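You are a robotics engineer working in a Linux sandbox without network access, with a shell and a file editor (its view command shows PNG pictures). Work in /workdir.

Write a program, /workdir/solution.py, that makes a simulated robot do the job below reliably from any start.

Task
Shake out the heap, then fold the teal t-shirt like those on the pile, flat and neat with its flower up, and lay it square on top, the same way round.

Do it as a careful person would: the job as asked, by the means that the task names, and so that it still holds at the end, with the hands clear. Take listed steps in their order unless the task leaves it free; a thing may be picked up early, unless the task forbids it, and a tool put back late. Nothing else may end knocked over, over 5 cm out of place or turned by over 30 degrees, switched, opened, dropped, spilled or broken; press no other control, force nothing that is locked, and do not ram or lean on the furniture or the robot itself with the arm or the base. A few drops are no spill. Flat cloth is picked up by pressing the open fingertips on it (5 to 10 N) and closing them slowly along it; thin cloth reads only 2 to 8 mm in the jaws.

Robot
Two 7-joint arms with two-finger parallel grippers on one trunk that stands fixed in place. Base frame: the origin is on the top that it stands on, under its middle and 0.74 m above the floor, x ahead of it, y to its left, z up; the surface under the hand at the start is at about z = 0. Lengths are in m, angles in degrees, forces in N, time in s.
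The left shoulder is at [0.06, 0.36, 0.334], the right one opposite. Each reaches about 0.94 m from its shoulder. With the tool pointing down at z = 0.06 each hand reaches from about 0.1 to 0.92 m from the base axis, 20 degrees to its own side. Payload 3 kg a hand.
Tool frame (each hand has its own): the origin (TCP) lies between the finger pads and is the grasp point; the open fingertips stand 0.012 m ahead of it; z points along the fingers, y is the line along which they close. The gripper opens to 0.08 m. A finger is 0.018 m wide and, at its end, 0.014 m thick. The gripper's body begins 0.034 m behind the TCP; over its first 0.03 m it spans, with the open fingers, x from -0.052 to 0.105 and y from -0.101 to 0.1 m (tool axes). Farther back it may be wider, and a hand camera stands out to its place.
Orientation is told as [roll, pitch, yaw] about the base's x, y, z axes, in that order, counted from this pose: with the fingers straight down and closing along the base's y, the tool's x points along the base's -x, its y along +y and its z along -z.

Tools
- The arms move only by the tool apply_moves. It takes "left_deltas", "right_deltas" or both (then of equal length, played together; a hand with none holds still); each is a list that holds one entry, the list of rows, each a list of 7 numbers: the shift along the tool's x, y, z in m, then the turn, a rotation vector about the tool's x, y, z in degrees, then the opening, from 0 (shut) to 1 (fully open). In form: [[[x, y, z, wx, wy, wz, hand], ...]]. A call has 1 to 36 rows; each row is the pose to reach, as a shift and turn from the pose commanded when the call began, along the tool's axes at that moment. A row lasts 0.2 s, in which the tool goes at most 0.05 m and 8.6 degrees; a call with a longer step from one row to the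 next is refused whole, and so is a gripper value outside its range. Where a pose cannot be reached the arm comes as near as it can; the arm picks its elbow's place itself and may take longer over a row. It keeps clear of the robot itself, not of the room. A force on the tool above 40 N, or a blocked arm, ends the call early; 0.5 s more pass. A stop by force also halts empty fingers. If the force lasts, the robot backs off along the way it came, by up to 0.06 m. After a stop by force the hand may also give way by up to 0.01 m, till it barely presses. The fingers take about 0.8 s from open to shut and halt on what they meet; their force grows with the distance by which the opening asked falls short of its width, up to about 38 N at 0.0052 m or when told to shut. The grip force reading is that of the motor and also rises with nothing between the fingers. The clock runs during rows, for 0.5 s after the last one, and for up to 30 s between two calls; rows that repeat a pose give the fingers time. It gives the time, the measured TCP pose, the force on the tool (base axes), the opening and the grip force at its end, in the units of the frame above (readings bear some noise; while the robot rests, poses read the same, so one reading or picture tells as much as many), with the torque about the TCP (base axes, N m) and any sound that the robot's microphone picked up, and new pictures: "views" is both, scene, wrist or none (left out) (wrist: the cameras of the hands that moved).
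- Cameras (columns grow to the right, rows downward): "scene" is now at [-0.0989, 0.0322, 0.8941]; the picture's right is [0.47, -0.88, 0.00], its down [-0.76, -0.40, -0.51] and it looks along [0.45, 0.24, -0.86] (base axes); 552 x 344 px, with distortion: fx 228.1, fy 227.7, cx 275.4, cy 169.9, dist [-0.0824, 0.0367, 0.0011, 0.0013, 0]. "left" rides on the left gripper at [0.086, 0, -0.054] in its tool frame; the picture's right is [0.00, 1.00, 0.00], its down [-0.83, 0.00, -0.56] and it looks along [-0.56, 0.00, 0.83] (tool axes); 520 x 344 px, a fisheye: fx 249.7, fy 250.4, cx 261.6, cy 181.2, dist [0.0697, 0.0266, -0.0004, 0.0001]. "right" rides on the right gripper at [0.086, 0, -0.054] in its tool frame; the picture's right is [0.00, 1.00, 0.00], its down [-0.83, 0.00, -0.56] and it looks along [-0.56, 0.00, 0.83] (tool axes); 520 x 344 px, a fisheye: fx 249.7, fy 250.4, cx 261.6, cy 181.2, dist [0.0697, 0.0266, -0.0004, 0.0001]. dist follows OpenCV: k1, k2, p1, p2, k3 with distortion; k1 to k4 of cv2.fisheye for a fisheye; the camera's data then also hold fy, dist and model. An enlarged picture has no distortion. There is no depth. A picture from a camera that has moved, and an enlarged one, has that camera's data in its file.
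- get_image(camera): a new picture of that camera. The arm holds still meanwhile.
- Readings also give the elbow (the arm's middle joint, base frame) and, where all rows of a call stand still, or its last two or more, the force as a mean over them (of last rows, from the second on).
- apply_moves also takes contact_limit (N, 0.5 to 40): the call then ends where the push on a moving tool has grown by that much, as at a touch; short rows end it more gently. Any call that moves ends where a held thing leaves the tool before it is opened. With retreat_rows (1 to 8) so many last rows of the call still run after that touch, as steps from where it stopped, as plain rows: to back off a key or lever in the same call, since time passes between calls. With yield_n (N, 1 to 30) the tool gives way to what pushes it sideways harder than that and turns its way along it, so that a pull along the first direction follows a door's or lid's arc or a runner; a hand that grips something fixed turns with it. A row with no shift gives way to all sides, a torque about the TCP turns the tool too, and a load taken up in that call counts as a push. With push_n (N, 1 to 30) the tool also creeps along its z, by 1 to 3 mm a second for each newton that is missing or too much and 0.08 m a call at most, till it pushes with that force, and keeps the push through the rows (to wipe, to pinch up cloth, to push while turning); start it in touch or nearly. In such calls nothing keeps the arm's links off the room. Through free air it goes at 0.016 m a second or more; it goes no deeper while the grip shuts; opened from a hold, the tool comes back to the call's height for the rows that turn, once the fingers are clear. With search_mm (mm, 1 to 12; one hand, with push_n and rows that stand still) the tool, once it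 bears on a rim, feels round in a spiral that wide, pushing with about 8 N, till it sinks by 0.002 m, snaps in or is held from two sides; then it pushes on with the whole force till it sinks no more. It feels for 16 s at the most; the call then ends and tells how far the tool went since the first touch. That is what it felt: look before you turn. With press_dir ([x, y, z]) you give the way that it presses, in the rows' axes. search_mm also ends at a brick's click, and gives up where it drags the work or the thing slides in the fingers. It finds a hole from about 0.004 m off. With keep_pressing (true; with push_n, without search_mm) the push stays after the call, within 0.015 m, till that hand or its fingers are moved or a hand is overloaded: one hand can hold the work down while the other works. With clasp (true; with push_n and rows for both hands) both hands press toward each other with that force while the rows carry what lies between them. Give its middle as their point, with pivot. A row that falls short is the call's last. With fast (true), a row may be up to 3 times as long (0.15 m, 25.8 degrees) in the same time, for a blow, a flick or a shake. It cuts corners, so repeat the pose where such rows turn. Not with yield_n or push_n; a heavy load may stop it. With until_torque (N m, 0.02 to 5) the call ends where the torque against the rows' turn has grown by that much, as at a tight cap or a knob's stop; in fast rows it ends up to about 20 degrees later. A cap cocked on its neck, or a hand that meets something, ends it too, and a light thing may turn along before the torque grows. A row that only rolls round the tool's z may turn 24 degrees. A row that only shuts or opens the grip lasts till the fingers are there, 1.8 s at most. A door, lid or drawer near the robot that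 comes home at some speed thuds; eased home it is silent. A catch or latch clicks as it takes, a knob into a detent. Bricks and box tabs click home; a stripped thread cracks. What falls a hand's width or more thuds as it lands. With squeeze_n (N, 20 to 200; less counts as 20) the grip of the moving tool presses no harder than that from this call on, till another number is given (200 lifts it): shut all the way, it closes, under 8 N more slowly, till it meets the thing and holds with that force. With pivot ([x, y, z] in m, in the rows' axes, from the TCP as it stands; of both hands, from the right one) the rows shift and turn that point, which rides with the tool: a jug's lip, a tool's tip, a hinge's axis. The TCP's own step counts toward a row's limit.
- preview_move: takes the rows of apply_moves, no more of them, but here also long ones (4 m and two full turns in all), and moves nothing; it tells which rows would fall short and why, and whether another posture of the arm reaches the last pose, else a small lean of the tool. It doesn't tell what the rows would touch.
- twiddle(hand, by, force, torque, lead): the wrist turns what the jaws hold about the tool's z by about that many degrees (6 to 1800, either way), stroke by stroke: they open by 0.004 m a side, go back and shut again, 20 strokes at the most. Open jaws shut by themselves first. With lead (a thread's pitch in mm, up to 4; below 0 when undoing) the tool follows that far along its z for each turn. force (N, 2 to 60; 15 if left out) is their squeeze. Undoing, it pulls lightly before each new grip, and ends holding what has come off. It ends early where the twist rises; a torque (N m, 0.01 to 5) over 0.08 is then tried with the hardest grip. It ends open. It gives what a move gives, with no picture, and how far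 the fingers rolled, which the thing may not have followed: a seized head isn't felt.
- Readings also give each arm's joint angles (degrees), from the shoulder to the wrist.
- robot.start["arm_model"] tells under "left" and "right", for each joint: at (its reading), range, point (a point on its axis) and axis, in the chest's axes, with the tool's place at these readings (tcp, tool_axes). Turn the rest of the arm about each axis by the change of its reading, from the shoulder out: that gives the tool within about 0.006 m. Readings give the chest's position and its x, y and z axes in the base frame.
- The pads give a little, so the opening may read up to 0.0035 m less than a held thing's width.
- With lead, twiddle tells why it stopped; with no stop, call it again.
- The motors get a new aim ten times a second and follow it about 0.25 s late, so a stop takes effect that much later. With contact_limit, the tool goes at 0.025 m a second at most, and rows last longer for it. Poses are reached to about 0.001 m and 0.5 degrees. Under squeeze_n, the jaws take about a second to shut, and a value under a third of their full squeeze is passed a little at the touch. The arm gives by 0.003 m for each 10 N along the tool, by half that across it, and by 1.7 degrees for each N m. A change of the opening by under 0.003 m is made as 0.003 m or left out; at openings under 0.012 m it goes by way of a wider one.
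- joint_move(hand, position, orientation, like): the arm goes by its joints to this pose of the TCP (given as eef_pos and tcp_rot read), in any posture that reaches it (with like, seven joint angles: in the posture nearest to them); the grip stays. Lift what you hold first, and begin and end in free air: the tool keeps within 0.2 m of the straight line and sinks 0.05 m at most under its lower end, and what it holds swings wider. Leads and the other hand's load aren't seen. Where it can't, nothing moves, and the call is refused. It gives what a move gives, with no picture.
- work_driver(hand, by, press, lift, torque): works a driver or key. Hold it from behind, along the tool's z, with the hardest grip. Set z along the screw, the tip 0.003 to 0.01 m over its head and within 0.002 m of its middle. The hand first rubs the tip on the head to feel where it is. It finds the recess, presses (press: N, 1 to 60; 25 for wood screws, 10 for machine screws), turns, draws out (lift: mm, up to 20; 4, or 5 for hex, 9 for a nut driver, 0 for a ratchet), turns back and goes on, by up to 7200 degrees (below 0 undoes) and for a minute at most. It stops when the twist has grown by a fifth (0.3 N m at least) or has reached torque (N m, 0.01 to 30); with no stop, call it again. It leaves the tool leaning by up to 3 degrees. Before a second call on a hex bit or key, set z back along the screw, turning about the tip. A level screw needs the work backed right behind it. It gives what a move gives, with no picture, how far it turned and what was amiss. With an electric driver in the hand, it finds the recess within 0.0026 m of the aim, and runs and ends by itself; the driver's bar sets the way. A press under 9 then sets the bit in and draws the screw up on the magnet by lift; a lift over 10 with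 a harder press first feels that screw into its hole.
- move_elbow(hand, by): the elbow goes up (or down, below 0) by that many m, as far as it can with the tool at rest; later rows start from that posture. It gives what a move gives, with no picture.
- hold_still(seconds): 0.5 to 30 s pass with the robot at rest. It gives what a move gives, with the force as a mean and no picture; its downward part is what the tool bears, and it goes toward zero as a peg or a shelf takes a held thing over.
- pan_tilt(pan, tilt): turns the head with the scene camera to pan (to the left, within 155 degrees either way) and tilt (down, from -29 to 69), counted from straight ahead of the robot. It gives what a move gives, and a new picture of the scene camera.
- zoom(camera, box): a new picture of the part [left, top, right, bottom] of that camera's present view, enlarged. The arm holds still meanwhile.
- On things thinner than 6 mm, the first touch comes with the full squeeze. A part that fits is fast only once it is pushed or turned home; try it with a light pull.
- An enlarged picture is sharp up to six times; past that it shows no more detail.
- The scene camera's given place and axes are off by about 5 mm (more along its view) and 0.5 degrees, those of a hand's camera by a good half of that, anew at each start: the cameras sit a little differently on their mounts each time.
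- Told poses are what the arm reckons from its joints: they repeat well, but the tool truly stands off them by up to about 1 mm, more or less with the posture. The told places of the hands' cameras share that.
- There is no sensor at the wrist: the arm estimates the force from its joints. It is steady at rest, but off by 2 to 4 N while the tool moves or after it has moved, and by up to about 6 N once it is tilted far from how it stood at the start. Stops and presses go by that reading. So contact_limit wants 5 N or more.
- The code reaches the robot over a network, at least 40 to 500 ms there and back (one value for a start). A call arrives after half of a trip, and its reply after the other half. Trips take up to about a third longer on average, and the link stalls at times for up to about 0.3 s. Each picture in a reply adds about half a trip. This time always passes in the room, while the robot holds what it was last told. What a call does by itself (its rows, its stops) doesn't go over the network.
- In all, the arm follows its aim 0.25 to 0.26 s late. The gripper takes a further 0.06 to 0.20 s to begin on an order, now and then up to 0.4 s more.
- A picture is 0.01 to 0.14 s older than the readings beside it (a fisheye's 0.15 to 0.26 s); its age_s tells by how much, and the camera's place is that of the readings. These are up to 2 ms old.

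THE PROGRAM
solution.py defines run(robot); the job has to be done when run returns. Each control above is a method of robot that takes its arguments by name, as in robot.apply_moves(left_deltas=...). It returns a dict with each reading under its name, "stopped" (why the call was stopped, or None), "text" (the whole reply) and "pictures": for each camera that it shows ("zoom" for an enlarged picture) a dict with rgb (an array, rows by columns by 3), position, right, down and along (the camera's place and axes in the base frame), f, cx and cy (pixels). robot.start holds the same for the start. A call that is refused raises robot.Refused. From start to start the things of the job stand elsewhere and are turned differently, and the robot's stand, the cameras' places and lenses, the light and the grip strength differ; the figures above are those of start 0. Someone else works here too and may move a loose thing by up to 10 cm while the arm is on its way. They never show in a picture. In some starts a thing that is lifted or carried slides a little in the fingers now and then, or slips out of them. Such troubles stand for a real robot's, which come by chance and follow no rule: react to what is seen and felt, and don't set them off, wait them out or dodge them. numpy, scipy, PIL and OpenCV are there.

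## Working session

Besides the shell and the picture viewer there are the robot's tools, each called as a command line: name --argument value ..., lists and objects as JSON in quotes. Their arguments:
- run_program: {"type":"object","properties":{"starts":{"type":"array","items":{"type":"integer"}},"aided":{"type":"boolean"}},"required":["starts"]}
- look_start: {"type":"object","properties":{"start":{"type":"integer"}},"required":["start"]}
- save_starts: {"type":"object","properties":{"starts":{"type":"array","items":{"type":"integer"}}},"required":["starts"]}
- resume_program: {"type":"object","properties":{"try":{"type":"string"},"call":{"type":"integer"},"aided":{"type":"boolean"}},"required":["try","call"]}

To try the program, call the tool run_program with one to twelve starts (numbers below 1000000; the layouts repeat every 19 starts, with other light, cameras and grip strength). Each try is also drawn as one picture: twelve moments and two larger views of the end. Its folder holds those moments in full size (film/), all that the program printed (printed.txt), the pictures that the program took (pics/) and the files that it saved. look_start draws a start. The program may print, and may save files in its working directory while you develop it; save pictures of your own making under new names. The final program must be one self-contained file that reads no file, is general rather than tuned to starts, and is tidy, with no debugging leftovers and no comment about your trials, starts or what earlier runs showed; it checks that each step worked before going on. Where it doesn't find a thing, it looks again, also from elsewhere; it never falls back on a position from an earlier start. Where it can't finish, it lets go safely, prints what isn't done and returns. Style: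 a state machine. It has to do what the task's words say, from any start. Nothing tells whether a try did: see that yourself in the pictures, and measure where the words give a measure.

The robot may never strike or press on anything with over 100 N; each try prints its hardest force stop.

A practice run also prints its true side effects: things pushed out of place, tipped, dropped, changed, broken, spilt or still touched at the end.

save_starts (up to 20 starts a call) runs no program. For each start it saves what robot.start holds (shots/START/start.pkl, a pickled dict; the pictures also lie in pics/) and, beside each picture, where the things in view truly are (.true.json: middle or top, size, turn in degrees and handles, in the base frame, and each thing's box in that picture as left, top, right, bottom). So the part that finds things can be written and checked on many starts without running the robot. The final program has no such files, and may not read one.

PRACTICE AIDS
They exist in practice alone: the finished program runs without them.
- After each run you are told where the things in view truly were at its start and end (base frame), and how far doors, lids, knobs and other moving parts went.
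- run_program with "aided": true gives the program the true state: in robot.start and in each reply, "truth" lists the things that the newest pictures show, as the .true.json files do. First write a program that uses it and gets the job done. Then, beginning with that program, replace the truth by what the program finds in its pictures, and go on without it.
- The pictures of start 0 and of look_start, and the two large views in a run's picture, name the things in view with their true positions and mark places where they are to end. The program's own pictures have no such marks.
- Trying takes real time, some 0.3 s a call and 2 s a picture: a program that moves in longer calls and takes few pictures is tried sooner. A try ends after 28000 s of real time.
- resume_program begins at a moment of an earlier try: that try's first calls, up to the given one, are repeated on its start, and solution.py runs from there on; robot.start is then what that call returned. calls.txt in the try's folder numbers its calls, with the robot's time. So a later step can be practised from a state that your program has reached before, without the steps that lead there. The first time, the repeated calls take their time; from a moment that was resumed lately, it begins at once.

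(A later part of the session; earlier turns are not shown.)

```bash
cd /workdir && sed -n 1,420p src/p3.py
```

```text
# ---------------------------------------------------------------- ways for the cloth

def laying_curve(first, last, depth):
    """Places for a held edge that set the hanging cloth's low end down at first and draw it out to last."""
    shares = ((0.0, 1.08), (0.02, 1.0), (0.125, 0.84), (0.45, 0.51), (0.775, 0.19), (1.0, 0.0))
    return [at(first + along * (last - first), 0.025 + high * (depth - 0.025)) for along, high in shares]


def flap_arc(start, end):
    """Places for a held edge that turn a flap over from start to end."""
    top = 0.35 * np.linalg.norm(end - start)
    return [at(start + (0.5 - 0.5 * math.cos(math.pi * s)) * (end - start),
               0.014 + 0.011 * s + top * abs(math.sin(math.pi * s)) ** 0.8) for s in (0.15, 0.3, 0.5, 0.7, 0.85, 1.0)]


def towing_track(packet, goal, u, v, posts):
    """A cost, and the (place, spin) for the point u, v of a packet that draw it to the goal, clear of the posts.

    A flat thing that is drawn by one point follows like a trailer: a point behind its middle does not slide sideways.
    """
    lever = math.hypot(u - packet.length / 2, v)
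    drawbar = lever + (packet.length ** 2 + packet.width ** 2) / (12 * lever)
    grips = [f.point(u, v) for f in (packet, goal)]
    first, last = (unit(grip - f.middle()) for grip, f in zip(grips, (packet, goal)))
    s, tracks = np.linspace(0, 1, 10)[:, None], []
    for straight, lead, trail in itertools.product((0.02, 0.06, 0.1, 0.14), (0.2, 0.35, 0.5), (0.2, 0.35, 0.5)):
        a, b = grips[0] - drawbar * first, grips[1] - (drawbar + straight) * last
        far = np.linalg.norm(b - a)
        knots = np.array([a, a + lead * far * first, b - trail * far * last, b])
        axles = np.hstack([(1 - s) ** 3, 3 * s * (1 - s) ** 2, 3 * s * s * (1 - s), s ** 3]) @ knots
        bars = np.array([unit(d) for d in np.hstack([(1 - s) ** 2, 2 * s * (1 - s), s * s]) @ np.diff(knots, axis=0)] + [last] * 2)
        places = np.vstack([axles, b + straight / 2 * last, b + straight * last]) + drawbar * bars
        spins = [wrap(angle_of(bar) - angle_of(first)) for bar in bars]
        steering = max(abs(wrap(angle_of(step) - angle_of(bar)))
                       for step, bar in zip(np.diff(places, axis=0), bars[1:] + bars[:-1]))
        room = min(packet.moved(grips[0], place, spin).outside(posts).min() for place, spin in zip(places, spins))
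        tracks.append((steering - 150 * straight + 1000 * max(0.0, 0.095 - room), list(zip(places, spins))[1:]))
    return min(tracks, key=lambda track: track[0])


# ---------------------------------------------------------------- the job

BODY_LENGTH = 0.44
SLEEVE_SPAN = 0.41
PACKET_HEIGHT = 0.02
ROUNDING = 0.009
EASY = 10.0
LEANS = [np.zeros(2)] + [size * heading(way) for size in (12, 24) for way in range(0, 360, 45)]
ALL_YAWS = range(-150, 181, 30)


class Missed(Trouble):
    """A pinch came up empty; the shirt lies as it did."""


class Job:
    """The state machine: each state does one step, checks it and returns the next state."""

    def __init__(self, robot):
        self.rig = Rig(robot)
        self.room = self.rig.room
        self.middle = self.reach = 0.0
        self.holder = self.grips = None
        self.passes = self.spreads = self.tows = 0
        self.shirt = self.patch = self.packet = self.flower = None
        self.sides_left, self.face_up = [], False

    def run(self):
        state, troubles, misses = self.survey, 0, 0
        while state:
            try:
                state, misses = state(), 0
            except Trouble as trouble:
                print(f"{state.__name__}: {trouble}")
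                troubles += 1
                if troubles > 12:
                    return self.give_up()
                misses += 1
                if not isinstance(trouble, Missed) or misses > 2:
                    state = self.recover
        print("The shirt lies folded on the pile.")

    # ------------------------------------------------------------ ways and looks

    def home(self, hand):
        return np.array([0.42, 0.34 + 0.3 * self.middle if hand == "left" else self.middle - 0.36, 0.36]), down()

    @staticmethod
    def backed_off(place, axes):
        return place - 0.07 * axes[:, 2], axes

    def lean(self, hand, place):
        """How the wrist has to lean at a place: out near the shoulder, and back near the far edge."""
        out = place[:2] - self.rig.arms[hand].shoulder
        lean = unit(out) * np.interp(np.linalg.norm(out), [0.15, 0.2, 0.27, 0.34, 0.72, 0.86], [42, 33, 18, 0, 0, -22])
        return lean - np.interp(self.room.far - place[0], [0.05, 0.21], [32, 0]) * AHEAD[:2]

    def best(self, offers, purpose):
        ways = self.rig.choose(offers)
        if ways is None and self.rig.raise_elbows(offers):
            ways = self.rig.choose(offers)
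        if ways is None:
            raise Trouble(f"there is no room to {purpose}")
        return ways

    def ways_home(self, hand):
        """Offers of ways to the home pose: first clear of the spot, then straight or as the joints would go."""
        arm, (place, axes), home = self.rig.arms[hand], self.rig.pose[hand], self.home(hand)
        rise = 0.05 * UP * (place[2] < 0.13)
        out = at(unit(place[:2] - arm.shoulder), 0.0)
        shares = np.array([0.25, 0.5, 0.75])
        offers = []
        for shift, righted in itertools.product((
                0 * UP, 0.1 * UP, -0.1 * AHEAD, 0.12 * UP - 0.08 * AHEAD, 0.08 * (UP + out), 0.25 * UP, 0.12 * SIDE[hand] * ACROSS,
                0.12 * (SIDE[hand] * ACROSS - AHEAD), 0.15 * (UP + out)), (0.0, 0.7)[:1 + (-0.97 < axes[2, 2] < -0.6)]):
            clear = place + rise + shift, blend(axes, down(yaw_of(axes)), righted)
            joints = arm.solve(self.rig.joints(hand)[None], clear[0][None], clear[1][None], 20)[0][0]
            swing = arm.tool_at(np.outer(1 - shares, joints) + np.outer(shares, arm.upright(*home)))
            straight = [(clear[0] + s * (home[0] - clear[0]), blend(clear[1], home[1], s)) for s in shares]
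            mixed = [(p, r) for (p, _), (_, r) in zip(straight, swing)]
            offers += [(cost + 100 * np.linalg.norm(shift), [clear, *way, (*home, 1.0)])
                       for cost, way in ((0, straight), (3, mixed), (6, swing))]
        return offers

    def park(self, hands=HANDS):
        """Brings the hands home: together along easy ways if there are such, else one by one and by their joints."""
        rig = self.rig
        away = [h for h in hands if np.linalg.norm(rig.place(h) - self.home(h)[0]) > 0.01]
        together = away and rig.choose({h: self.ways_home(h) for h in away}, EASY)
        if together:
            rig.move(together, speed=0.4)
        for hand in sorted(away, key=lambda h: not rig.clear_swing(h, rig.arms[h].upright(*self.home(h)))):
            for points in (1, 2, 3, 5):
                if rig.swing(hand, *self.home(hand)):
                    break
                offers = [(cost, way[:points]) for cost, way in self.ways_home(hand)]
                rig.move(self.best({hand: offers}, "bring a hand home"), speed=0.4)
        if shut := [h for h in away if rig.grip[h] < 1.0]:
            rig.set_jaws(shut, JAW)

    def overhead(self, spot, height, yaws=(90, -90)):
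        """A hand camera's picture of a spot from above, after which that hand goes home."""
        rig = self.rig
        for hand in sorted(HANDS, key=lambda h: abs(np.linalg.norm(spot[:2] - rig.arms[h].shoulder) - 0.45)):
            offers = []
            for yaw, tilt in itertools.product(yaws, (22, 10, 34, 46, -2)):
                axes = down(yaw, tilt)
                sight = axes @ turn(ACROSS, -22)[:, 2]
                place = spot + sight * height / sight[2] - axes @ HAND_CAMERA
                offers.append((abs(tilt - 22) + 0.02 * abs(yaw + 45 * SIDE[hand]), [(place, axes, 1.0), self.home(hand)]))
            way = rig.choose({hand: offers})
            if way:
                rig.move({hand: way[hand][:1]}, speed=0.4, rest=1)
                pic = rig.picture(hand)
                self.park([hand])
                return pic
        raise Trouble("there is no room to look from above")

    def look_at_shirt(self, spot, height=0.52, yaws=(90, -90), z=0.006):
        """The shirt as it lies on the free top, about a spot."""
        for _ in range(2):
            found = patches(self.overhead(at(spot, 0.0), height, yaws), z, self.room.bounds(), self.room.pile)
            if found and found[0].whole:
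                return found[0]
            spot, height = found[0].centre if found else spot, height + 0.06
        raise Trouble("the shirt is not to be seen")

    def look_at_folded(self, spot, within=0.25):
        """The folded shirt that lies on top near a spot, and the picture's patch of it; None if there is none."""
        for height in (0.34, 0.44):
            for patch in patches(self.overhead(spot, height, ALL_YAWS), spot[2], self.room.bounds()):
                if np.linalg.norm(patch.centre - spot[:2]) < within and as_folded(patch):
                    return as_folded(patch), patch
        return None

    def seen(self, spot):
        """The newest picture's patch of the shirt if nothing has been done to it since, or else a new one."""
        patch, self.patch = self.patch or self.look_at_shirt(spot), None
        return patch

    # ------------------------------------------------------------ pinching and laying

    def pinch_offer(self, cost, spot, axes, onward, floor=0.0):
        """An offer of a way down to a pinch, on by some places or poses, and back off."""
        low = at(spot, floor + tip_height(axes)), axes
        way = [self.backed_off(*low), low] + [point if isinstance(point, tuple) else (point, axes) for point in onward]
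        return cost, way + [self.backed_off(*way[-1])]

    @staticmethod
    def attitudes(yaws, tilts=(0, 10, -10, 20, -20, 30, 40)):
        """(cost, axes) for each (cost, yaw), tilted as need be."""
        return [(cost + 0.5 * abs(tilt), down(yaw, tilt)) for (cost, yaw), tilt in itertools.product(yaws, tilts)]

    @staticmethod
    def yaws_across(direction, skews=(0, 12, -12, 24, -24)):
        """(cost, yaw) for jaws that close along a direction, either way round."""
        return [(abs(skew), wrap(angle_of(direction) + flip + skew)) for flip in (90, -90) for skew in skews]

    def scoops(self, out, roll):
        """(cost, axes) for jaws that close over an edge that faces the way out, with the outer finger lower."""
        return [(cost, turn(at(left_of(out), 0.0), roll) @ axes)
                for cost, axes in self.attitudes(self.yaws_across(out, [0]), (0, 15, -15, 30, 45))]

    def pinch(self, ways, opening, inward=None, thickness=0.008):
        """Presses the open fingertips on the cloth at each way's second point and closes them slowly along it.

        At an edge the hand follows the closing jaws inward, so that the outer finger scoops the edge up.
        """
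        rig, share = self.rig, opening / JAW
        starts = {h: (p + thickness * r[:, 2] / r[2, 2], r) for h, (_, (p, r), *_) in ways.items()}
        rig.move({h: [(*way[0], share)] for h, way in ways.items()}, speed=0.4)
        rig.move({h: [start] for h, start in starts.items()}, speed=0.2)
        paths = {}
        for hand, (place, axes) in starts.items():
            shift = 0.001 * axes[:, 0]
            if inward is not None:
                shift = 0.012 * at(unit(axes[:2, 1] * (axes[:2, 1] @ inward)), 0.0)
            closing = [(place + shift * min(1, k / 4) + 0.0003 * (k % 2) * axes[:, 0], axes, max(0.0, share * (1 - k / 4)))
                       for k in range(1, 7)]
            paths[hand] = [(place, axes, share)] * 6 + closing
        rig.play(paths, push_n=7)
        if not all(rig.holds(h) for h in ways):
            self.let_go(list(ways))
            raise Missed("a pinch came up empty")

    def let_go(self, hands, opening=0.028, sweep=(0.0, 0.0)):
        """Opens the jaws, brushes the freed edge on by the step sweep, and draws the hands back."""
        rig = self.rig
        rig.set_jaws(hands, opening)
        for share, retreat in ((1, 0.0), (1, 0.04), (0, 0.04)):
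            ends = {h: rig.place(h) + share * at(sweep, 0.0) for h in hands}
            ways = {h: [(end,), self.backed_off(end - retreat * AHEAD, rig.axes(h))] for h, end in ends.items()}
            if rig.safe(ways):
                rig.move(ways, speed=0.2)
                break
        self.park(hands)

    def laying(self, apart, depth, first, last, lift=(), spin=0.0):
        """The hands' ways to hang the cloth over first and to lay it out to last.

        They go there by the places in lift and turn by spin; apart is the step from the right hand to the left.
        """
        self.rig.raise_elbows(HANDS, 25)
        for stretch in (1.0, 0.8, 0.6):
            offers = {h: [] for h in HANDS}
            for hand, twist, extra in itertools.product(HANDS, (0, 25, -25, 50, -50, 80, -80), LEANS):
                aside, held = SIDE[hand] * apart / 2, self.rig.axes(hand)
                way = [(p, leaning(yaw_of(held) + spin + twist, self.lean(hand, p) + extra))
                       for p in laying_curve(last + stretch * (first - last) + aside, last + aside, depth)]
                place, axes = way.pop()
                way.append((at(place, max(place[2], tip_height(axes, 0.04) + 0.008)), axes))
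                way[:0] = [(p[hand], blend(held, way[0][1], k / len(lift))) for k, p in enumerate(lift)]
                cost = 0.3 * abs(twist) + 0.5 * np.linalg.norm(extra) + max(0.0, -extra @ unit(aside))
                offers[hand].append((cost, way + [(at(place, tip_height(axes) + 0.003),), self.backed_off(*way[-1])]))
            if ways := self.rig.choose(offers):
                return {h: w[:len(lift) + 1] for h, w in ways.items()}, {h: w[len(lift) + 1:-2] for h, w in ways.items()}
        raise Trouble("there is no room to lay the shirt out")

    def lay(self, ways):
        rig = self.rig
        rig.move(ways, speed=0.2, ease=3)
        self.grips, self.face_up = {h: rig.place(h)[:2] for h in HANDS}, False
        self.let_go(HANDS, 0.04)

    def shake(self, hands):
        rig = self.rig
        rises = (-0.08, -0.08, 0.0, 0.0, -0.08, -0.08, 0.0, 0.0)
        rig.play({h: [(rig.place(h) + rise * UP, rig.axes(h), 0.0) for rise in rises] for h in hands}, fast=True)

    def on_axis(self, x, span=0.0):
        """The spot x ahead in the middle of the free top, with room beside the pile for hands that are a span apart."""
        return np.array([x, min(self.middle, self.room.pile.corners()[:, 1].min() - 0.05 - span / 2)])

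    @staticmethod
    def pair(centre, apart, z):
        return {h: at(centre + SIDE[h] * apart / 2, z) for h in HANDS}

    # ------------------------------------------------------------ states: finding things

    def survey(self):
        """Measures the top's edges and finds the pile."""
        rig, room = self.rig, self.room
        self.park()
        views = []
        for pan, tilt in ((45, 58), (0, 62), (25, 45), (-35, 62), (70, 62)):
            views.append(rig.head_view(pan, tilt))
            far, left = table_edges(views)
            if left and len(views) > 1:
                break
        else:
            raise Trouble("the edges of the top are not to be seen")
        room.far, room.left = far, left
        seen = [p for pic in views for p in patches(pic, 0.04, room.bounds())]
        seen.sort(key=lambda p: (as_folded(p) is None, -p.centre[1]))
        spots = [p.centre for p in seen if as_folded(p)][:1]
        if not spots and left > 0.65:
            spots.append(np.array([0.2, 0.55]))
        for spot in spots + [p.centre for p in seen] + [np.array([0.45, y]) for y in np.arange(-0.4, left - 0.15, 0.3)]:
            if self.measure_pile(spot):
                return self.grab
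        raise Trouble("the pile is not to be seen")

    def measure_pile(self, spot):
        """Finds the pile near a spot, and its height from two views of the flower."""
        room = self.room
        found = self.look_at_folded(at(spot, (room.pile_top or 0.04) - ROUNDING), 0.13 if room.pile else 0.25)
        if found and not room.pile_top:
            top = self.flower_height(found[1])
            if top is None:
                return False
            room.pile_top = top
            found = self.look_at_folded(at(found[1].centre, top - ROUNDING))
        if found:
            room.pile = found[0]
            self.middle = min(0.0, room.pile.corners()[:, 1].min() - 0.215)
        return bool(found)

    def flower_height(self, patch):
        first = patch.pic
        out = unit(patch.centre - first["position"][:2] + 0.03 * AHEAD[:2])
        for shift in (0.13 * AHEAD[:2], -0.13 * out, 0.13 * left_of(out), -0.13 * left_of(out)):
            second = self.look_at_folded(at(patch.centre + shift, patch.z))
            if second and np.linalg.norm(second[1].pic["position"] - first["position"]) > 0.08:
                views = patch, second[1]
                origins = [p.pic["position"] for p in views]
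                point, miss = crossing(origins, [unit(at(p.flower(), p.z) - o) for p, o in zip(views, origins)])
                if miss < 0.008 and 0.005 < point[2] < 0.15:
                    return point[2]
        return None

    def find_shirt(self):
        """Where to take hold of the loose shirt, and the height of what it lies on."""
        room = self.room
        for pan, tilt in ((0, 62), (45, 58), (-40, 62)):
            found = patches(self.rig.head_view(pan, tilt), 0.03, room.bounds(), room.pile)
            if found and found[0].area > 0.005:
                break
        for spot in [p.centre for p in found[:1]] + [room.pile.middle(), self.on_axis(0.4)]:
            found = patches(self.overhead(at(spot, 0.03), 0.42, ALL_YAWS), 0.03, room.bounds(), room.pile)
            if found and found[0].area > 0.003:
                return found[0].thickest(), 0.0
        return room.pile.middle(), room.pile_top

    # ------------------------------------------------------------ states: shaking out

    def hang_place(self, z):
        return at(self.on_axis(min(0.45, self.room.far - 0.29)), z)

    def grab(self):
        """Takes the heap by its top, or else pinches the shirt wherever it lies."""
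        rig = self.rig
        self.park()
        spot, floor = self.find_shirt()
        attitudes = self.attitudes([(0.1 * abs(yaw), yaw) for yaw in ALL_YAWS])
        for hand in sorted(HANDS, key=lambda h: abs(np.linalg.norm(spot - rig.arms[h].shoulder) - 0.52)):
            offers = [(cost, [(at(spot, 0.2), axes), (at(spot, floor + 0.02 + tip_height(axes)),), (at(spot, 0.3),),
                              self.home(hand)]) for cost, axes in attitudes]
            ways = rig.choose({hand: offers})
            if ways:
                break
        else:
            raise Trouble("the shirt lies out of reach")
        above = ways[hand][0]
        rig.move({hand: [above]}, speed=0.4, rest=1)
        found = patches(rig.picture(hand), floor + 0.04, self.room.bounds(), None if floor else self.room.pile)
        if not any(p.covers(spot[None])[0] for p in found):
            raise Missed("the shirt is no longer under the hand")
        if self.holder is None:
            rig.move({hand: [(at(spot, floor + 0.055),)]})
            rig.set_jaws([hand], 0.0)
        if not rig.holds(hand):
            self.pinch({hand: self.pinch_offer(0, spot, above[1], [], floor)[1]}, 0.05, thickness=0.015)
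        self.holder = hand
        return self.hang

    def hang(self):
        """Lifts what one hand holds over the free top and shakes it."""
        rig, hand = self.rig, self.holder
        (place, axes), top = rig.pose[hand], self.hang_place(0.66)
        offers = []
        for yaw, out, lean in itertools.product(range(-90, 91, 30), (0.0, 0.06), (0, 25, 50)):
            up = at(place + out * AHEAD, max(place[2], 0.3))
            via = at((up + top) / 2 + (0.03 + out) * AHEAD, max(place[2], 0.5))
            last = leaning(yaw, lean * unit(rig.arms[hand].shoulder - top[:2]))
            offers.append((0.1 * abs(wrap(yaw - yaw_of(axes))) + 0.2 * abs(yaw + 45 * SIDE[hand]) + 100 * out + 0.3 * lean,
                           [(up,), (via, blend(axes, last, 0.5)), (top, last)]))
        rig.move(self.best({hand: offers}, "lift the shirt"), speed=0.35, ease=4)
        self.shake([hand])
        rig.head_view(angle_of(top + 0.1 * AHEAD), 50)
        self.passes = self.spreads = 0
        return self.take_lowest

    def take_lowest(self):
        """The free hand takes the lowest tip of the hanging shirt."""
        rig, hand = self.rig, OTHER[self.holder]
        grip, scene = rig.place(self.holder), rig.close_view()
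        outline = hanging_outline(scene, grip)
        if outline is None or not rig.holds(self.holder):
            raise Trouble("nothing hangs from the hand")
        low = np.clip(on_plane(scene, outline, grip, AHEAD)[:, 2].min() + 0.04, grip[2] - 0.45, grip[2] - 0.2)
        for rise in (0.0, 0.09, -0.06, 0.04):
            offers = []
            for azimuth, pitch in itertools.product((105, 90, 120, 75, 60), (15, 0, -12)):
                axes = level(-azimuth * SIDE[hand], pitch)
                stand = at(grip, low + rise + 0.003 * (15 - pitch)) - 0.19 * axes[:, 2] * [1, 1, 0]
                step = 0.05 * axes[:, 1] * np.sign(axes[0, 1])
                offers.append((0.2 * abs(azimuth - 100) + 0.6 * (15 - pitch),
                               [(stand + step, axes, 1.0), (stand - step,), (at(grip, low),)]))
            way = rig.choose({hand: offers})
            if way is None:
                continue
            views = []
            for point in way[hand][:2]:
                rig.move({hand: [point]}, speed=0.4, rest=1, views="wrist")
                views.append(rig.now["pictures"][hand])
            tip = lowest_tip(rig.close_view(), *views, grip)
            if tip is not None and self.take_tip(hand, tip):
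                self.passes += 1
```

```bash
cd /workdir && sed -n 420,760p src/p3.py
```

```text
                self.passes += 1
                self.reach = grip[2] - tip[2]
                if self.passes > 5:
                    raise Trouble("the shirt does not come to hang by its corners")
                return self.spread_by_corners if self.passes > 1 and self.reach > 0.385 else self.pass_over
        raise Trouble("the lowest tip was not caught")

    def take_tip(self, hand, tip):
        rig = self.rig
        offers = []
        for azimuth, pitch in itertools.product((105, 90, 120, 75, 60), (15, 0, -12)):
            axes = level(-azimuth * SIDE[hand], pitch)
            change = Rotation.from_matrix(rig.axes(hand).T @ axes).magnitude()
            offers.append((30 * change, [(tip - 0.09 * axes[:, 2], axes), (tip + 0.003 * axes[:, 2],)]))
        way = rig.choose({hand: offers})
        if way is None:
            return False
        rig.move(way, ease=1)
        rig.set_jaws([hand], 0.0)
        if not rig.holds(hand):
            rig.move({hand: [(rig.place(hand) - 0.14 * rig.axes(hand)[:, 2], None, 1.0)]})
        return rig.holds(hand)

    def pass_over(self):
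        """The lower hand rises with its tip, and the upper one lets go."""
        rig, old, new = self.rig, self.holder, OTHER[self.holder]

        def beside(hand, out, z):
            return self.hang_place(z) + out * SIDE[hand] * ACROSS

        offers = {old: [], new: []}
        for azimuth in (100, 85, 115, 70):
            cost, lets, takes = 0.3 * abs(azimuth - 100), -azimuth * SIDE[old], -azimuth * SIDE[new]
            offers[old].append((cost, [(beside(old, 0.13, 0.58), level(lets, -50)), (beside(old, 0.12, 0.63), level(lets, -10))]))
            offers[new].append((cost, [(beside(new, 0.07, 0.53), level(takes, 0)), (beside(new, 0.0, 0.78), level(takes, -20))]))
        rig.move(self.best(offers, "change hands"), speed=0.35, ease=3)
        rig.set_jaws([old], JAW)
        self.holder = new
        rig.move({old: [(beside(old, 0.21, 0.58),), (beside(old, 0.2, 0.42),)]}, speed=0.35, rest=2)
        return self.take_lowest

    # ------------------------------------------------------------ states: spreading

    def spread_by_corners(self):
        """Draws the two held corners apart and lays the shirt out, so that its free sleeve trails."""
        rig, span = self.rig, self.reach + 0.05
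        first = min(0.58, self.room.far - 0.15)
        halfway = self.pair(self.on_axis(first - 0.08, span), (span - 0.08) * ACROSS[:2], 0.45)
        rig.move(self.best({h: [(0.3 * abs(azimuth - 100), [(halfway[h], level(-azimuth * SIDE[h], -50))])
                                for azimuth in (100, 115, 130, 85, 70)] for h in HANDS}, "open the shirt"), speed=0.35)
        hang, lay = self.laying(span * ACROSS[:2], 0.28, self.on_axis(first, span), self.on_axis(max(0.25, first - 0.29), span))
        rig.move(hang, speed=0.3, ease=3)
        self.lay(lay)
        return self.examine

    def examine(self):
        """Goes on by the hem of what was laid out if that lies open, or else by the sleeves."""
        self.patch = self.look_at_shirt(self.on_axis(self.grips["left"][0] + 0.14))
        self.shirt = open_hem(self.patch)
        self.spreads += 1
        if self.spreads > 4:
            raise Trouble("the hem does not come to lie open")
        return self.spread_by_hem if self.shirt else self.spread_by_sleeves

    def spread_by_sleeves(self):
        """Pinches the trailing tip and the held corner that is farther from it, and lays the shirt out by them."""
        patch = self.seen(self.on_axis(self.grips["left"][0] + 0.14))
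        tip = patch.edge[np.argmax(patch.edge[:, 0])]
        keeper = max(HANDS, key=lambda h: np.linalg.norm(self.grips[h] - tip))
        held = patch.edge[np.argmax(patch.edge[:, 1] * SIDE[keeper] - 0.5 * np.abs(patch.edge[:, 0] - self.grips[keeper][0]))]
        spots = {h: p + 0.025 * patch.inward(p) for h, p in ((keeper, held), (OTHER[keeper], tip))}
        span = min(SLEEVE_SPAN, np.linalg.norm(spots["left"] - spots["right"]) + 0.05)
        first = min(0.62, self.room.far - 0.1)
        lift = [{h: at(spots[h], 0.1) for h in HANDS}, self.pair(self.on_axis(0.43), (span - 0.04) * ACROSS[:2], 0.33)]
        attitudes = self.attitudes([(0.15 * abs(yaw), yaw) for yaw in range(-90, 91, 30)])
        self.pinch(self.best({h: [self.pinch_offer(cost, spots[h], axes, [p[h] for p in lift]) for cost, axes in attitudes]
                              for h in HANDS}, "pinch the sleeves"), 0.04)
        hang, lay = self.laying(span * ACROSS[:2], 0.35, self.on_axis(first, span), self.on_axis(max(0.22, first - 0.36), span), lift)
        self.rig.move(hang, speed=0.3, ease=3, rest=2)
        self.lay(lay)
        return self.examine

    def spread_by_hem(self):
        """Hangs the shirt by its hem, with the flower away from the robot if the hands can turn so far, and shakes it."""
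        patch = self.seen(self.shirt.point(0.2))
        shirt = self.shirt = as_body(patch, self.shirt.along, 0.16) or open_hem(patch)
        self.spreads += 1
        if shirt is None or self.spreads > 8:
            raise Trouble("the shirt does not come to lie flat")
        corners = [np.minimum(shirt.point(patch.end(shirt, edge + inward) + 0.018, edge + inward), [self.room.far - 0.082, 1.0])
                   for edge, inward in zip(patch.sides(shirt, 0.03), (0.028, -0.028))]
        face_up = self.face_up or any(np.linalg.norm(middle - shirt.point(0.28)) < 0.05 for middle, _ in patch.flowers())
        left, right = corners[::-1] if face_up else corners
        away = self.ways_by_hem(left, right)
        ways = away or self.ways_by_hem(right, left)
        if ways is None:
            self.patch = patch
            return self.spread_by_sleeves
        self.pinch(ways, 0.04)
        self.rig.move({h: way[2:-1] for h, way in ways.items()}, ease=3)
        self.shake(HANDS)
        grip = (self.rig.place("left") + self.rig.place("right")) / 2
        self.rig.head_view(angle_of(grip + 0.1 * AHEAD), 50)
        return self.turn_round if (face_up and not away) or flower_shows(self.rig.close_view(), grip) else self.lay_face_down

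    def ways_by_hem(self, left, right):
        """The hands' ways to pinch the hem at two spots and to hang it across before the robot, or None."""
        shirt, spots, apart, top = self.shirt, {"left": left, "right": right}, left - right, self.hang_place(0.0)[:2]
        spin = wrap(90.0 - angle_of(apart))
        if abs(spin) > 120:
            return None
        lift = []
        for k, (centre, z) in enumerate(((shirt.point(0.07), 0.11), (shirt.point(0.16), 0.33), (top, 0.48), (top, 0.54))):
            step = turned(apart, spin * k / 3)
            lift.append(self.pair((min(centre[0], self.room.far - 0.16 - abs(step[0]) / 2), centre[1]), step, z))
        offers = {h: [] for h in HANDS}
        for hand, (cost, axes) in itertools.product(HANDS, self.attitudes(self.yaws_across(apart, (0, 15, -15, 35, -35, 60, -60)))):
            yaw = yaw_of(axes) + spin
            if abs(yaw) < 135:
                poses = [(places[hand], blend(axes, down(np.clip(yaw, -75, 75)), k / 3)) for k, places in enumerate(lift)]
                offers[hand].append(self.pinch_offer(cost + max(0.0, abs(yaw) - 75), spots[hand], axes, poses))
        return self.rig.choose(offers)

    def turn_round(self):
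        """Lays the shirt whose flower faces the robot across the top, where the hands can change corners."""
        rig = self.rig
        apart = (rig.place("left") - rig.place("right"))[:2]
        last = self.on_axis(min(0.43, self.room.far - 0.315)) + 0.15 * ACROSS[:2]
        lift = [self.pair(self.hang_place(0.0)[:2], turned(apart, spin), 0.5) for spin in (30, 60)]
        hang, lay = self.laying(turned(apart, 90), 0.33, last - 0.27 * ACROSS[:2], last, lift, 90.0)
        rig.move(hang, ease=4, rest=2)
        self.lay(lay)
        self.shirt, self.face_up = Frame(last, -ACROSS[:2]), True
        self.patch = self.look_at_shirt(self.shirt.point(0.15), yaws=ALL_YAWS)
        return self.spread_by_hem

    def lay_face_down(self):
        """Lays the hanging shirt down away from the robot, collar first."""
        rig = self.rig
        last = self.on_axis(np.clip(self.room.far - 0.085, 0.57, 0.68))
        hang, lay = self.laying((rig.place("left") - rig.place("right"))[:2], BODY_LENGTH - 0.015, last - 0.42 * AHEAD[:2], last)
        rig.move(hang, ease=4, rest=2)
        self.lay(lay)
        self.shirt = Frame(last, -AHEAD[:2])
        return self.check_flat

    def check_flat(self):
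        """Checks that the shirt lies face down at its full length, with the collar in the middle."""
        patch = self.patch = self.look_at_shirt(self.shirt.point(0.2))
        shirt = as_body(patch, self.shirt.along, 0.2)
        if shirt is None:
            return self.spread_by_hem
        us, vs = shirt.local(patch.edge)
        neck = vs[us > shirt.length - 0.025]
        neck = (neck.min() + neck.max()) / 2
        shoulders = np.ptp(patch.sides(shirt, shirt.length - 0.08))
        if patch.flower_area > 0.0003 or shirt.length < BODY_LENGTH - 0.025 or abs(neck) > 0.03 or shoulders < 0.28:
            return self.spread_by_hem
        shirt.along = unit(shirt.point(shirt.length, neck) - shirt.origin)
        self.shirt, self.sides_left = shirt, [1.0, -1.0]
        return self.fold_side

    # ------------------------------------------------------------ states: folding

    def crease(self, u):
        """How far from the middle the side folds run: they close in toward the hem, which goes underneath."""
        return self.room.pile.width / 2 + np.interp(u, [0.0, self.shirt.length], [-0.004, 0.002])

    def fold_side(self):
        """Folds one side in, by its hem corner and its sleeve."""
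        shirt, side = self.shirt, self.sides_left[0]
        patch = self.seen(shirt.middle())
        inward = -side * left_of(shirt.along)
        folds = []
        for u in (shirt.length - 0.105, max(0.03, shirt.origin[0] - self.room.far + 0.093)):
            edge = side * patch.sides(shirt, u)[side > 0]
            spot = shirt.point(u, side * (edge - 0.005))
            folds.append((spot, flap_arc(spot + 0.012 * inward, shirt.point(u, side * (2 * self.crease(u) - edge + 0.021)))))
        outer = "left" if inward[1] < 0 else "right"
        attitudes = self.attitudes(self.yaws_across(inward))
        for order in ((OTHER[outer], outer), (outer, OTHER[outer])):
            ways = self.rig.choose({h: [self.pinch_offer(cost, spot, axes, arc) for cost, axes in attitudes]
                                    for h, (spot, arc) in zip(order, folds)})
            if ways:
                break
        else:
            raise Trouble("there is no room to fold the side")
        self.pinch(ways, 0.035, inward)
        self.rig.move({h: way[2:-1] for h, way in ways.items()}, speed=0.15)
        self.let_go(HANDS, sweep=0.02 * inward)
        self.patch = self.look_at_shirt(shirt.middle())
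        steps = np.linspace(0.03, shirt.length - 0.05, 12)
        errors = [side * self.patch.sides(shirt, u)[side > 0] - self.crease(u) for u in steps]
        if np.abs(errors).max() > 0.035:
            raise Trouble("a side fold is not straight")
        self.sides_left.pop(0)
        return self.fold_side if self.sides_left else self.fold_half

    def fold_half(self):
        """Lifts the shirt by its shoulders, which draws the hem away from the wall, and lays them over the hem."""
        rig, shirt = self.rig, self.shirt
        patch = self.seen(shirt.middle())
        onward, top = -shirt.along, shirt.local(patch.edge)[0].max()
        across = np.mean(patch.sides(shirt, top - 0.06))
        back = Frame(shirt.point(top, across), onward)
        spots = {h: back.point(patch.end(back, 0.075 * SIDE[h]) + 0.02, 0.075 * SIDE[h]) for h in HANDS}
        hem = Frame(shirt.point(patch.end(shirt, across) + 0.115, across), shirt.along)

        offers = {h: [] for h in HANDS}
        for hand, skew, pitch in itertools.product(HANDS, (0, 15, 30, 45, 60), (0, 15, 30)):
            end = hem.local(spots[hand])[0] - 0.05
            over = [(0.02, 0.12), (0.035, 0.25), (end - 0.15, 0.195), (end - 0.1, 0.155), (end - 0.05, 0.1),
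                    (end - 0.015, 0.055), (end, 0.04), (end + 0.025, 0.04)]
            for cost, axes in self.scoops(turned(shirt.along, -skew * SIDE[hand]), 5):
                poses = [(at(spots[hand] + s * onward, z), turn(ACROSS, -pitch * np.interp(k, [1, 5], [0, 1])) @ axes)
                         for k, (s, z) in enumerate(over)]
                offers[hand].append(self.pinch_offer(2 * cost + 0.3 * abs(skew - 15) + 0.3 * pitch, spots[hand], axes, poses, 0.003))
        ways = self.best(offers, "fold the collar over")
        self.pinch(ways, 0.045, onward, 0.01)
        rig.move({h: way[2:4] for h, way in ways.items()}, speed=0.15, rest=2, views="wrist")
        ends = [p.end(hem, v) for h in HANDS for p in patches(rig.now["pictures"][h], 0.005, self.room.bounds(), self.room.pile)[:1]
                for v in (-0.02, 0.0, 0.02)]
        ends = [u for u in ends if abs(u) < 0.06]
        shift = at(np.median(ends or [0.0]) * hem.along, 0.0)
        rig.move({h: [(p + shift, r) for p, r in way[4:-2]] for h, way in ways.items()}, speed=0.15)
        self.let_go(HANDS, sweep=0.025 * onward)
        self.packet = Frame(hem.point(0.22) + shift[:2], onward, 0.22)
        return self.check_packet

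    def check_packet(self):
        """Checks that the packet has its flower up and is as square and as large as those on the pile."""
        pile = self.room.pile
        patch = self.look_at_shirt(self.packet.middle(), 0.38, ALL_YAWS, PACKET_HEIGHT)
        packet, flowers = as_folded(patch), patch.flowers()
        if not (packet and flowers) or max(abs(packet.length - pile.length), abs(packet.width - pile.width)) > 0.025:
            raise Trouble("the packet is not as neat as those on the pile")
        if not self.measure_pile(pile.middle()):
            raise Trouble("the pile is not to be seen")
        self.packet, self.tows = packet, 0
        self.flower = packet.local(flowers[0][0]), flowers[0][1] - angle_of(packet.along)
        return self.tow

    # ------------------------------------------------------------ states: stacking

    def goal(self):
        """Where the packet is to lie."""
        pile, packet = self.room.pile, self.packet
        return packet.moved(packet.middle(), pile.middle(), wrap(angle_of(pile.along) - angle_of(packet.along)))

    def tow(self):
        """Draws the packet onto the pile by its fold."""
        rig, pile, top, packet = self.rig, self.room.pile, self.room.pile_top, self.packet
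        side = np.sign(packet.local(pile.middle())[1])
        posts = np.array([rig.arms[h].shoulder for h in HANDS] + [MAST[0, :2]])
        offers = {h: [] for h in HANDS}
        for inset, skews in ((0.02, (45, 25, 65)), (0.04, (20, 0)), (0.065, (0,))):
            v = side * (packet.width / 2 - inset)
            spot = packet.point(0.018, v)
            price, track = towing_track(packet, self.goal(), 0.018, v, posts)
            floor = top if pile.outside(spot) == 0 else 0.0
            heights = [np.interp(pile.outside(p), [0.03, 0.12], [top + 0.04, 0.03]) for p, _ in track]
            for skew, hand, share in itertools.product(skews, HANDS, (0.0, 0.5, 1.0)):
                for cost, axes in self.scoops(turned(-packet.along, -side * skew), 8):
                    onward = [at(spot, floor + 0.028)]
                    for (place, spin), z in zip(track, heights):
                        lean = share * self.lean(hand, place)
                        onward.append((at(place, z), leaning(0.0, lean) @ TOOL_DOWN @ turn(UP, spin) @ axes))
                    offers[hand].append(self.pinch_offer(price + cost + 300 * inset + 0.3 * abs(skew - skews[0]) + 10 * share,
                                                         spot, axes, onward, floor + 0.004))
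        for hand in sorted(HANDS, key=lambda h: -SIDE[h] * side):
            ways = rig.choose({hand: offers[hand]})
            if ways:
                break
        else:
            raise Trouble("there is no room to bring the packet to the pile")
        self.tows += 1
        spot = ways[hand][1][0][:2]
        self.pinch(ways, 0.05, unit(packet.middle() - spot), 0.016)
        yaw = yaw_of(rig.axes(hand))
        try:
            rig.move({hand: ways[hand][2:-1]}, speed=0.12)
        finally:
            self.packet = packet.moved(spot, rig.place(hand)[:2], wrap(yaw_of(rig.axes(hand)) - yaw))
        self.let_go([hand], 0.035)
        return self.check_stack

    def check_stack(self):
        """Finds the packet by its flower, and checks that it lies square on the pile with nothing sticking out."""
        pile, packet, (flower, petal) = self.room.pile, self.packet, self.flower
        z = (self.room.pile_top if pile.outside(packet.middle()) < 0.03 else 0.0) + PACKET_HEIGHT
        found = patches(self.overhead(at(packet.middle(), z), 0.38, ALL_YAWS), z, self.room.bounds())
        seen = [(*f, patch) for patch in found for f in patch.flowers()]
        expected = packet.point(*flower)
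        middle, spin, patch = min(seen, key=lambda f: np.linalg.norm(f[0] - expected), default=(None,) * 3)
        if middle is None or np.linalg.norm(middle - expected) > 0.08:
            self.packet = None
            raise Trouble("the packet did not keep its shape")
        packet = self.packet = packet.moved(expected, middle, (spin - petal - angle_of(packet.along) + 36) % 72 - 36)
        if np.abs(np.subtract(pile.local(packet.corners()), pile.local(pile.corners()))).max() < 0.022:
            outline = patch.box(pile.along)
            if outline.length < max(pile.length, packet.length) + 0.025 and outline.width < max(pile.width, packet.width) + 0.025:
                return None
        elif self.tows < 4 and np.linalg.norm(packet.middle() - pile.middle()) > 0.06:
            return self.tow
        self.packet = None
        raise Trouble("the packet does not lie square on the pile")

    # ------------------------------------------------------------ states: trouble

    def recover(self):
        """Goes on with the packet if there is one, else from one hand's hold of the shirt or from wherever that lies."""
        rig = self.rig
        self.patch = None
        holding = [h for h in HANDS if rig.holds(h) and not self.flower][:1]
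        free = [h for h in HANDS if h not in holding]
        rig.set_jaws(free, 0.03)
        self.park(free)
        if self.room.pile is None:
            return self.survey
        if holding:
            self.holder = holding[0]
            return self.hang
        if self.packet and self.flower:
            return self.check_stack
        self.flower = None
        self.measure_pile(self.room.pile.middle())
        return self.grab

    def give_up(self):
        try:
            self.rig.set_jaws(HANDS, JAW)
            self.park()
        except Trouble as trouble:
            print(f"The hands could not be drawn back: {trouble}")
        print("Not done: the shirt does not lie folded on the pile.")


def run(robot):
    Job(robot).run()
```

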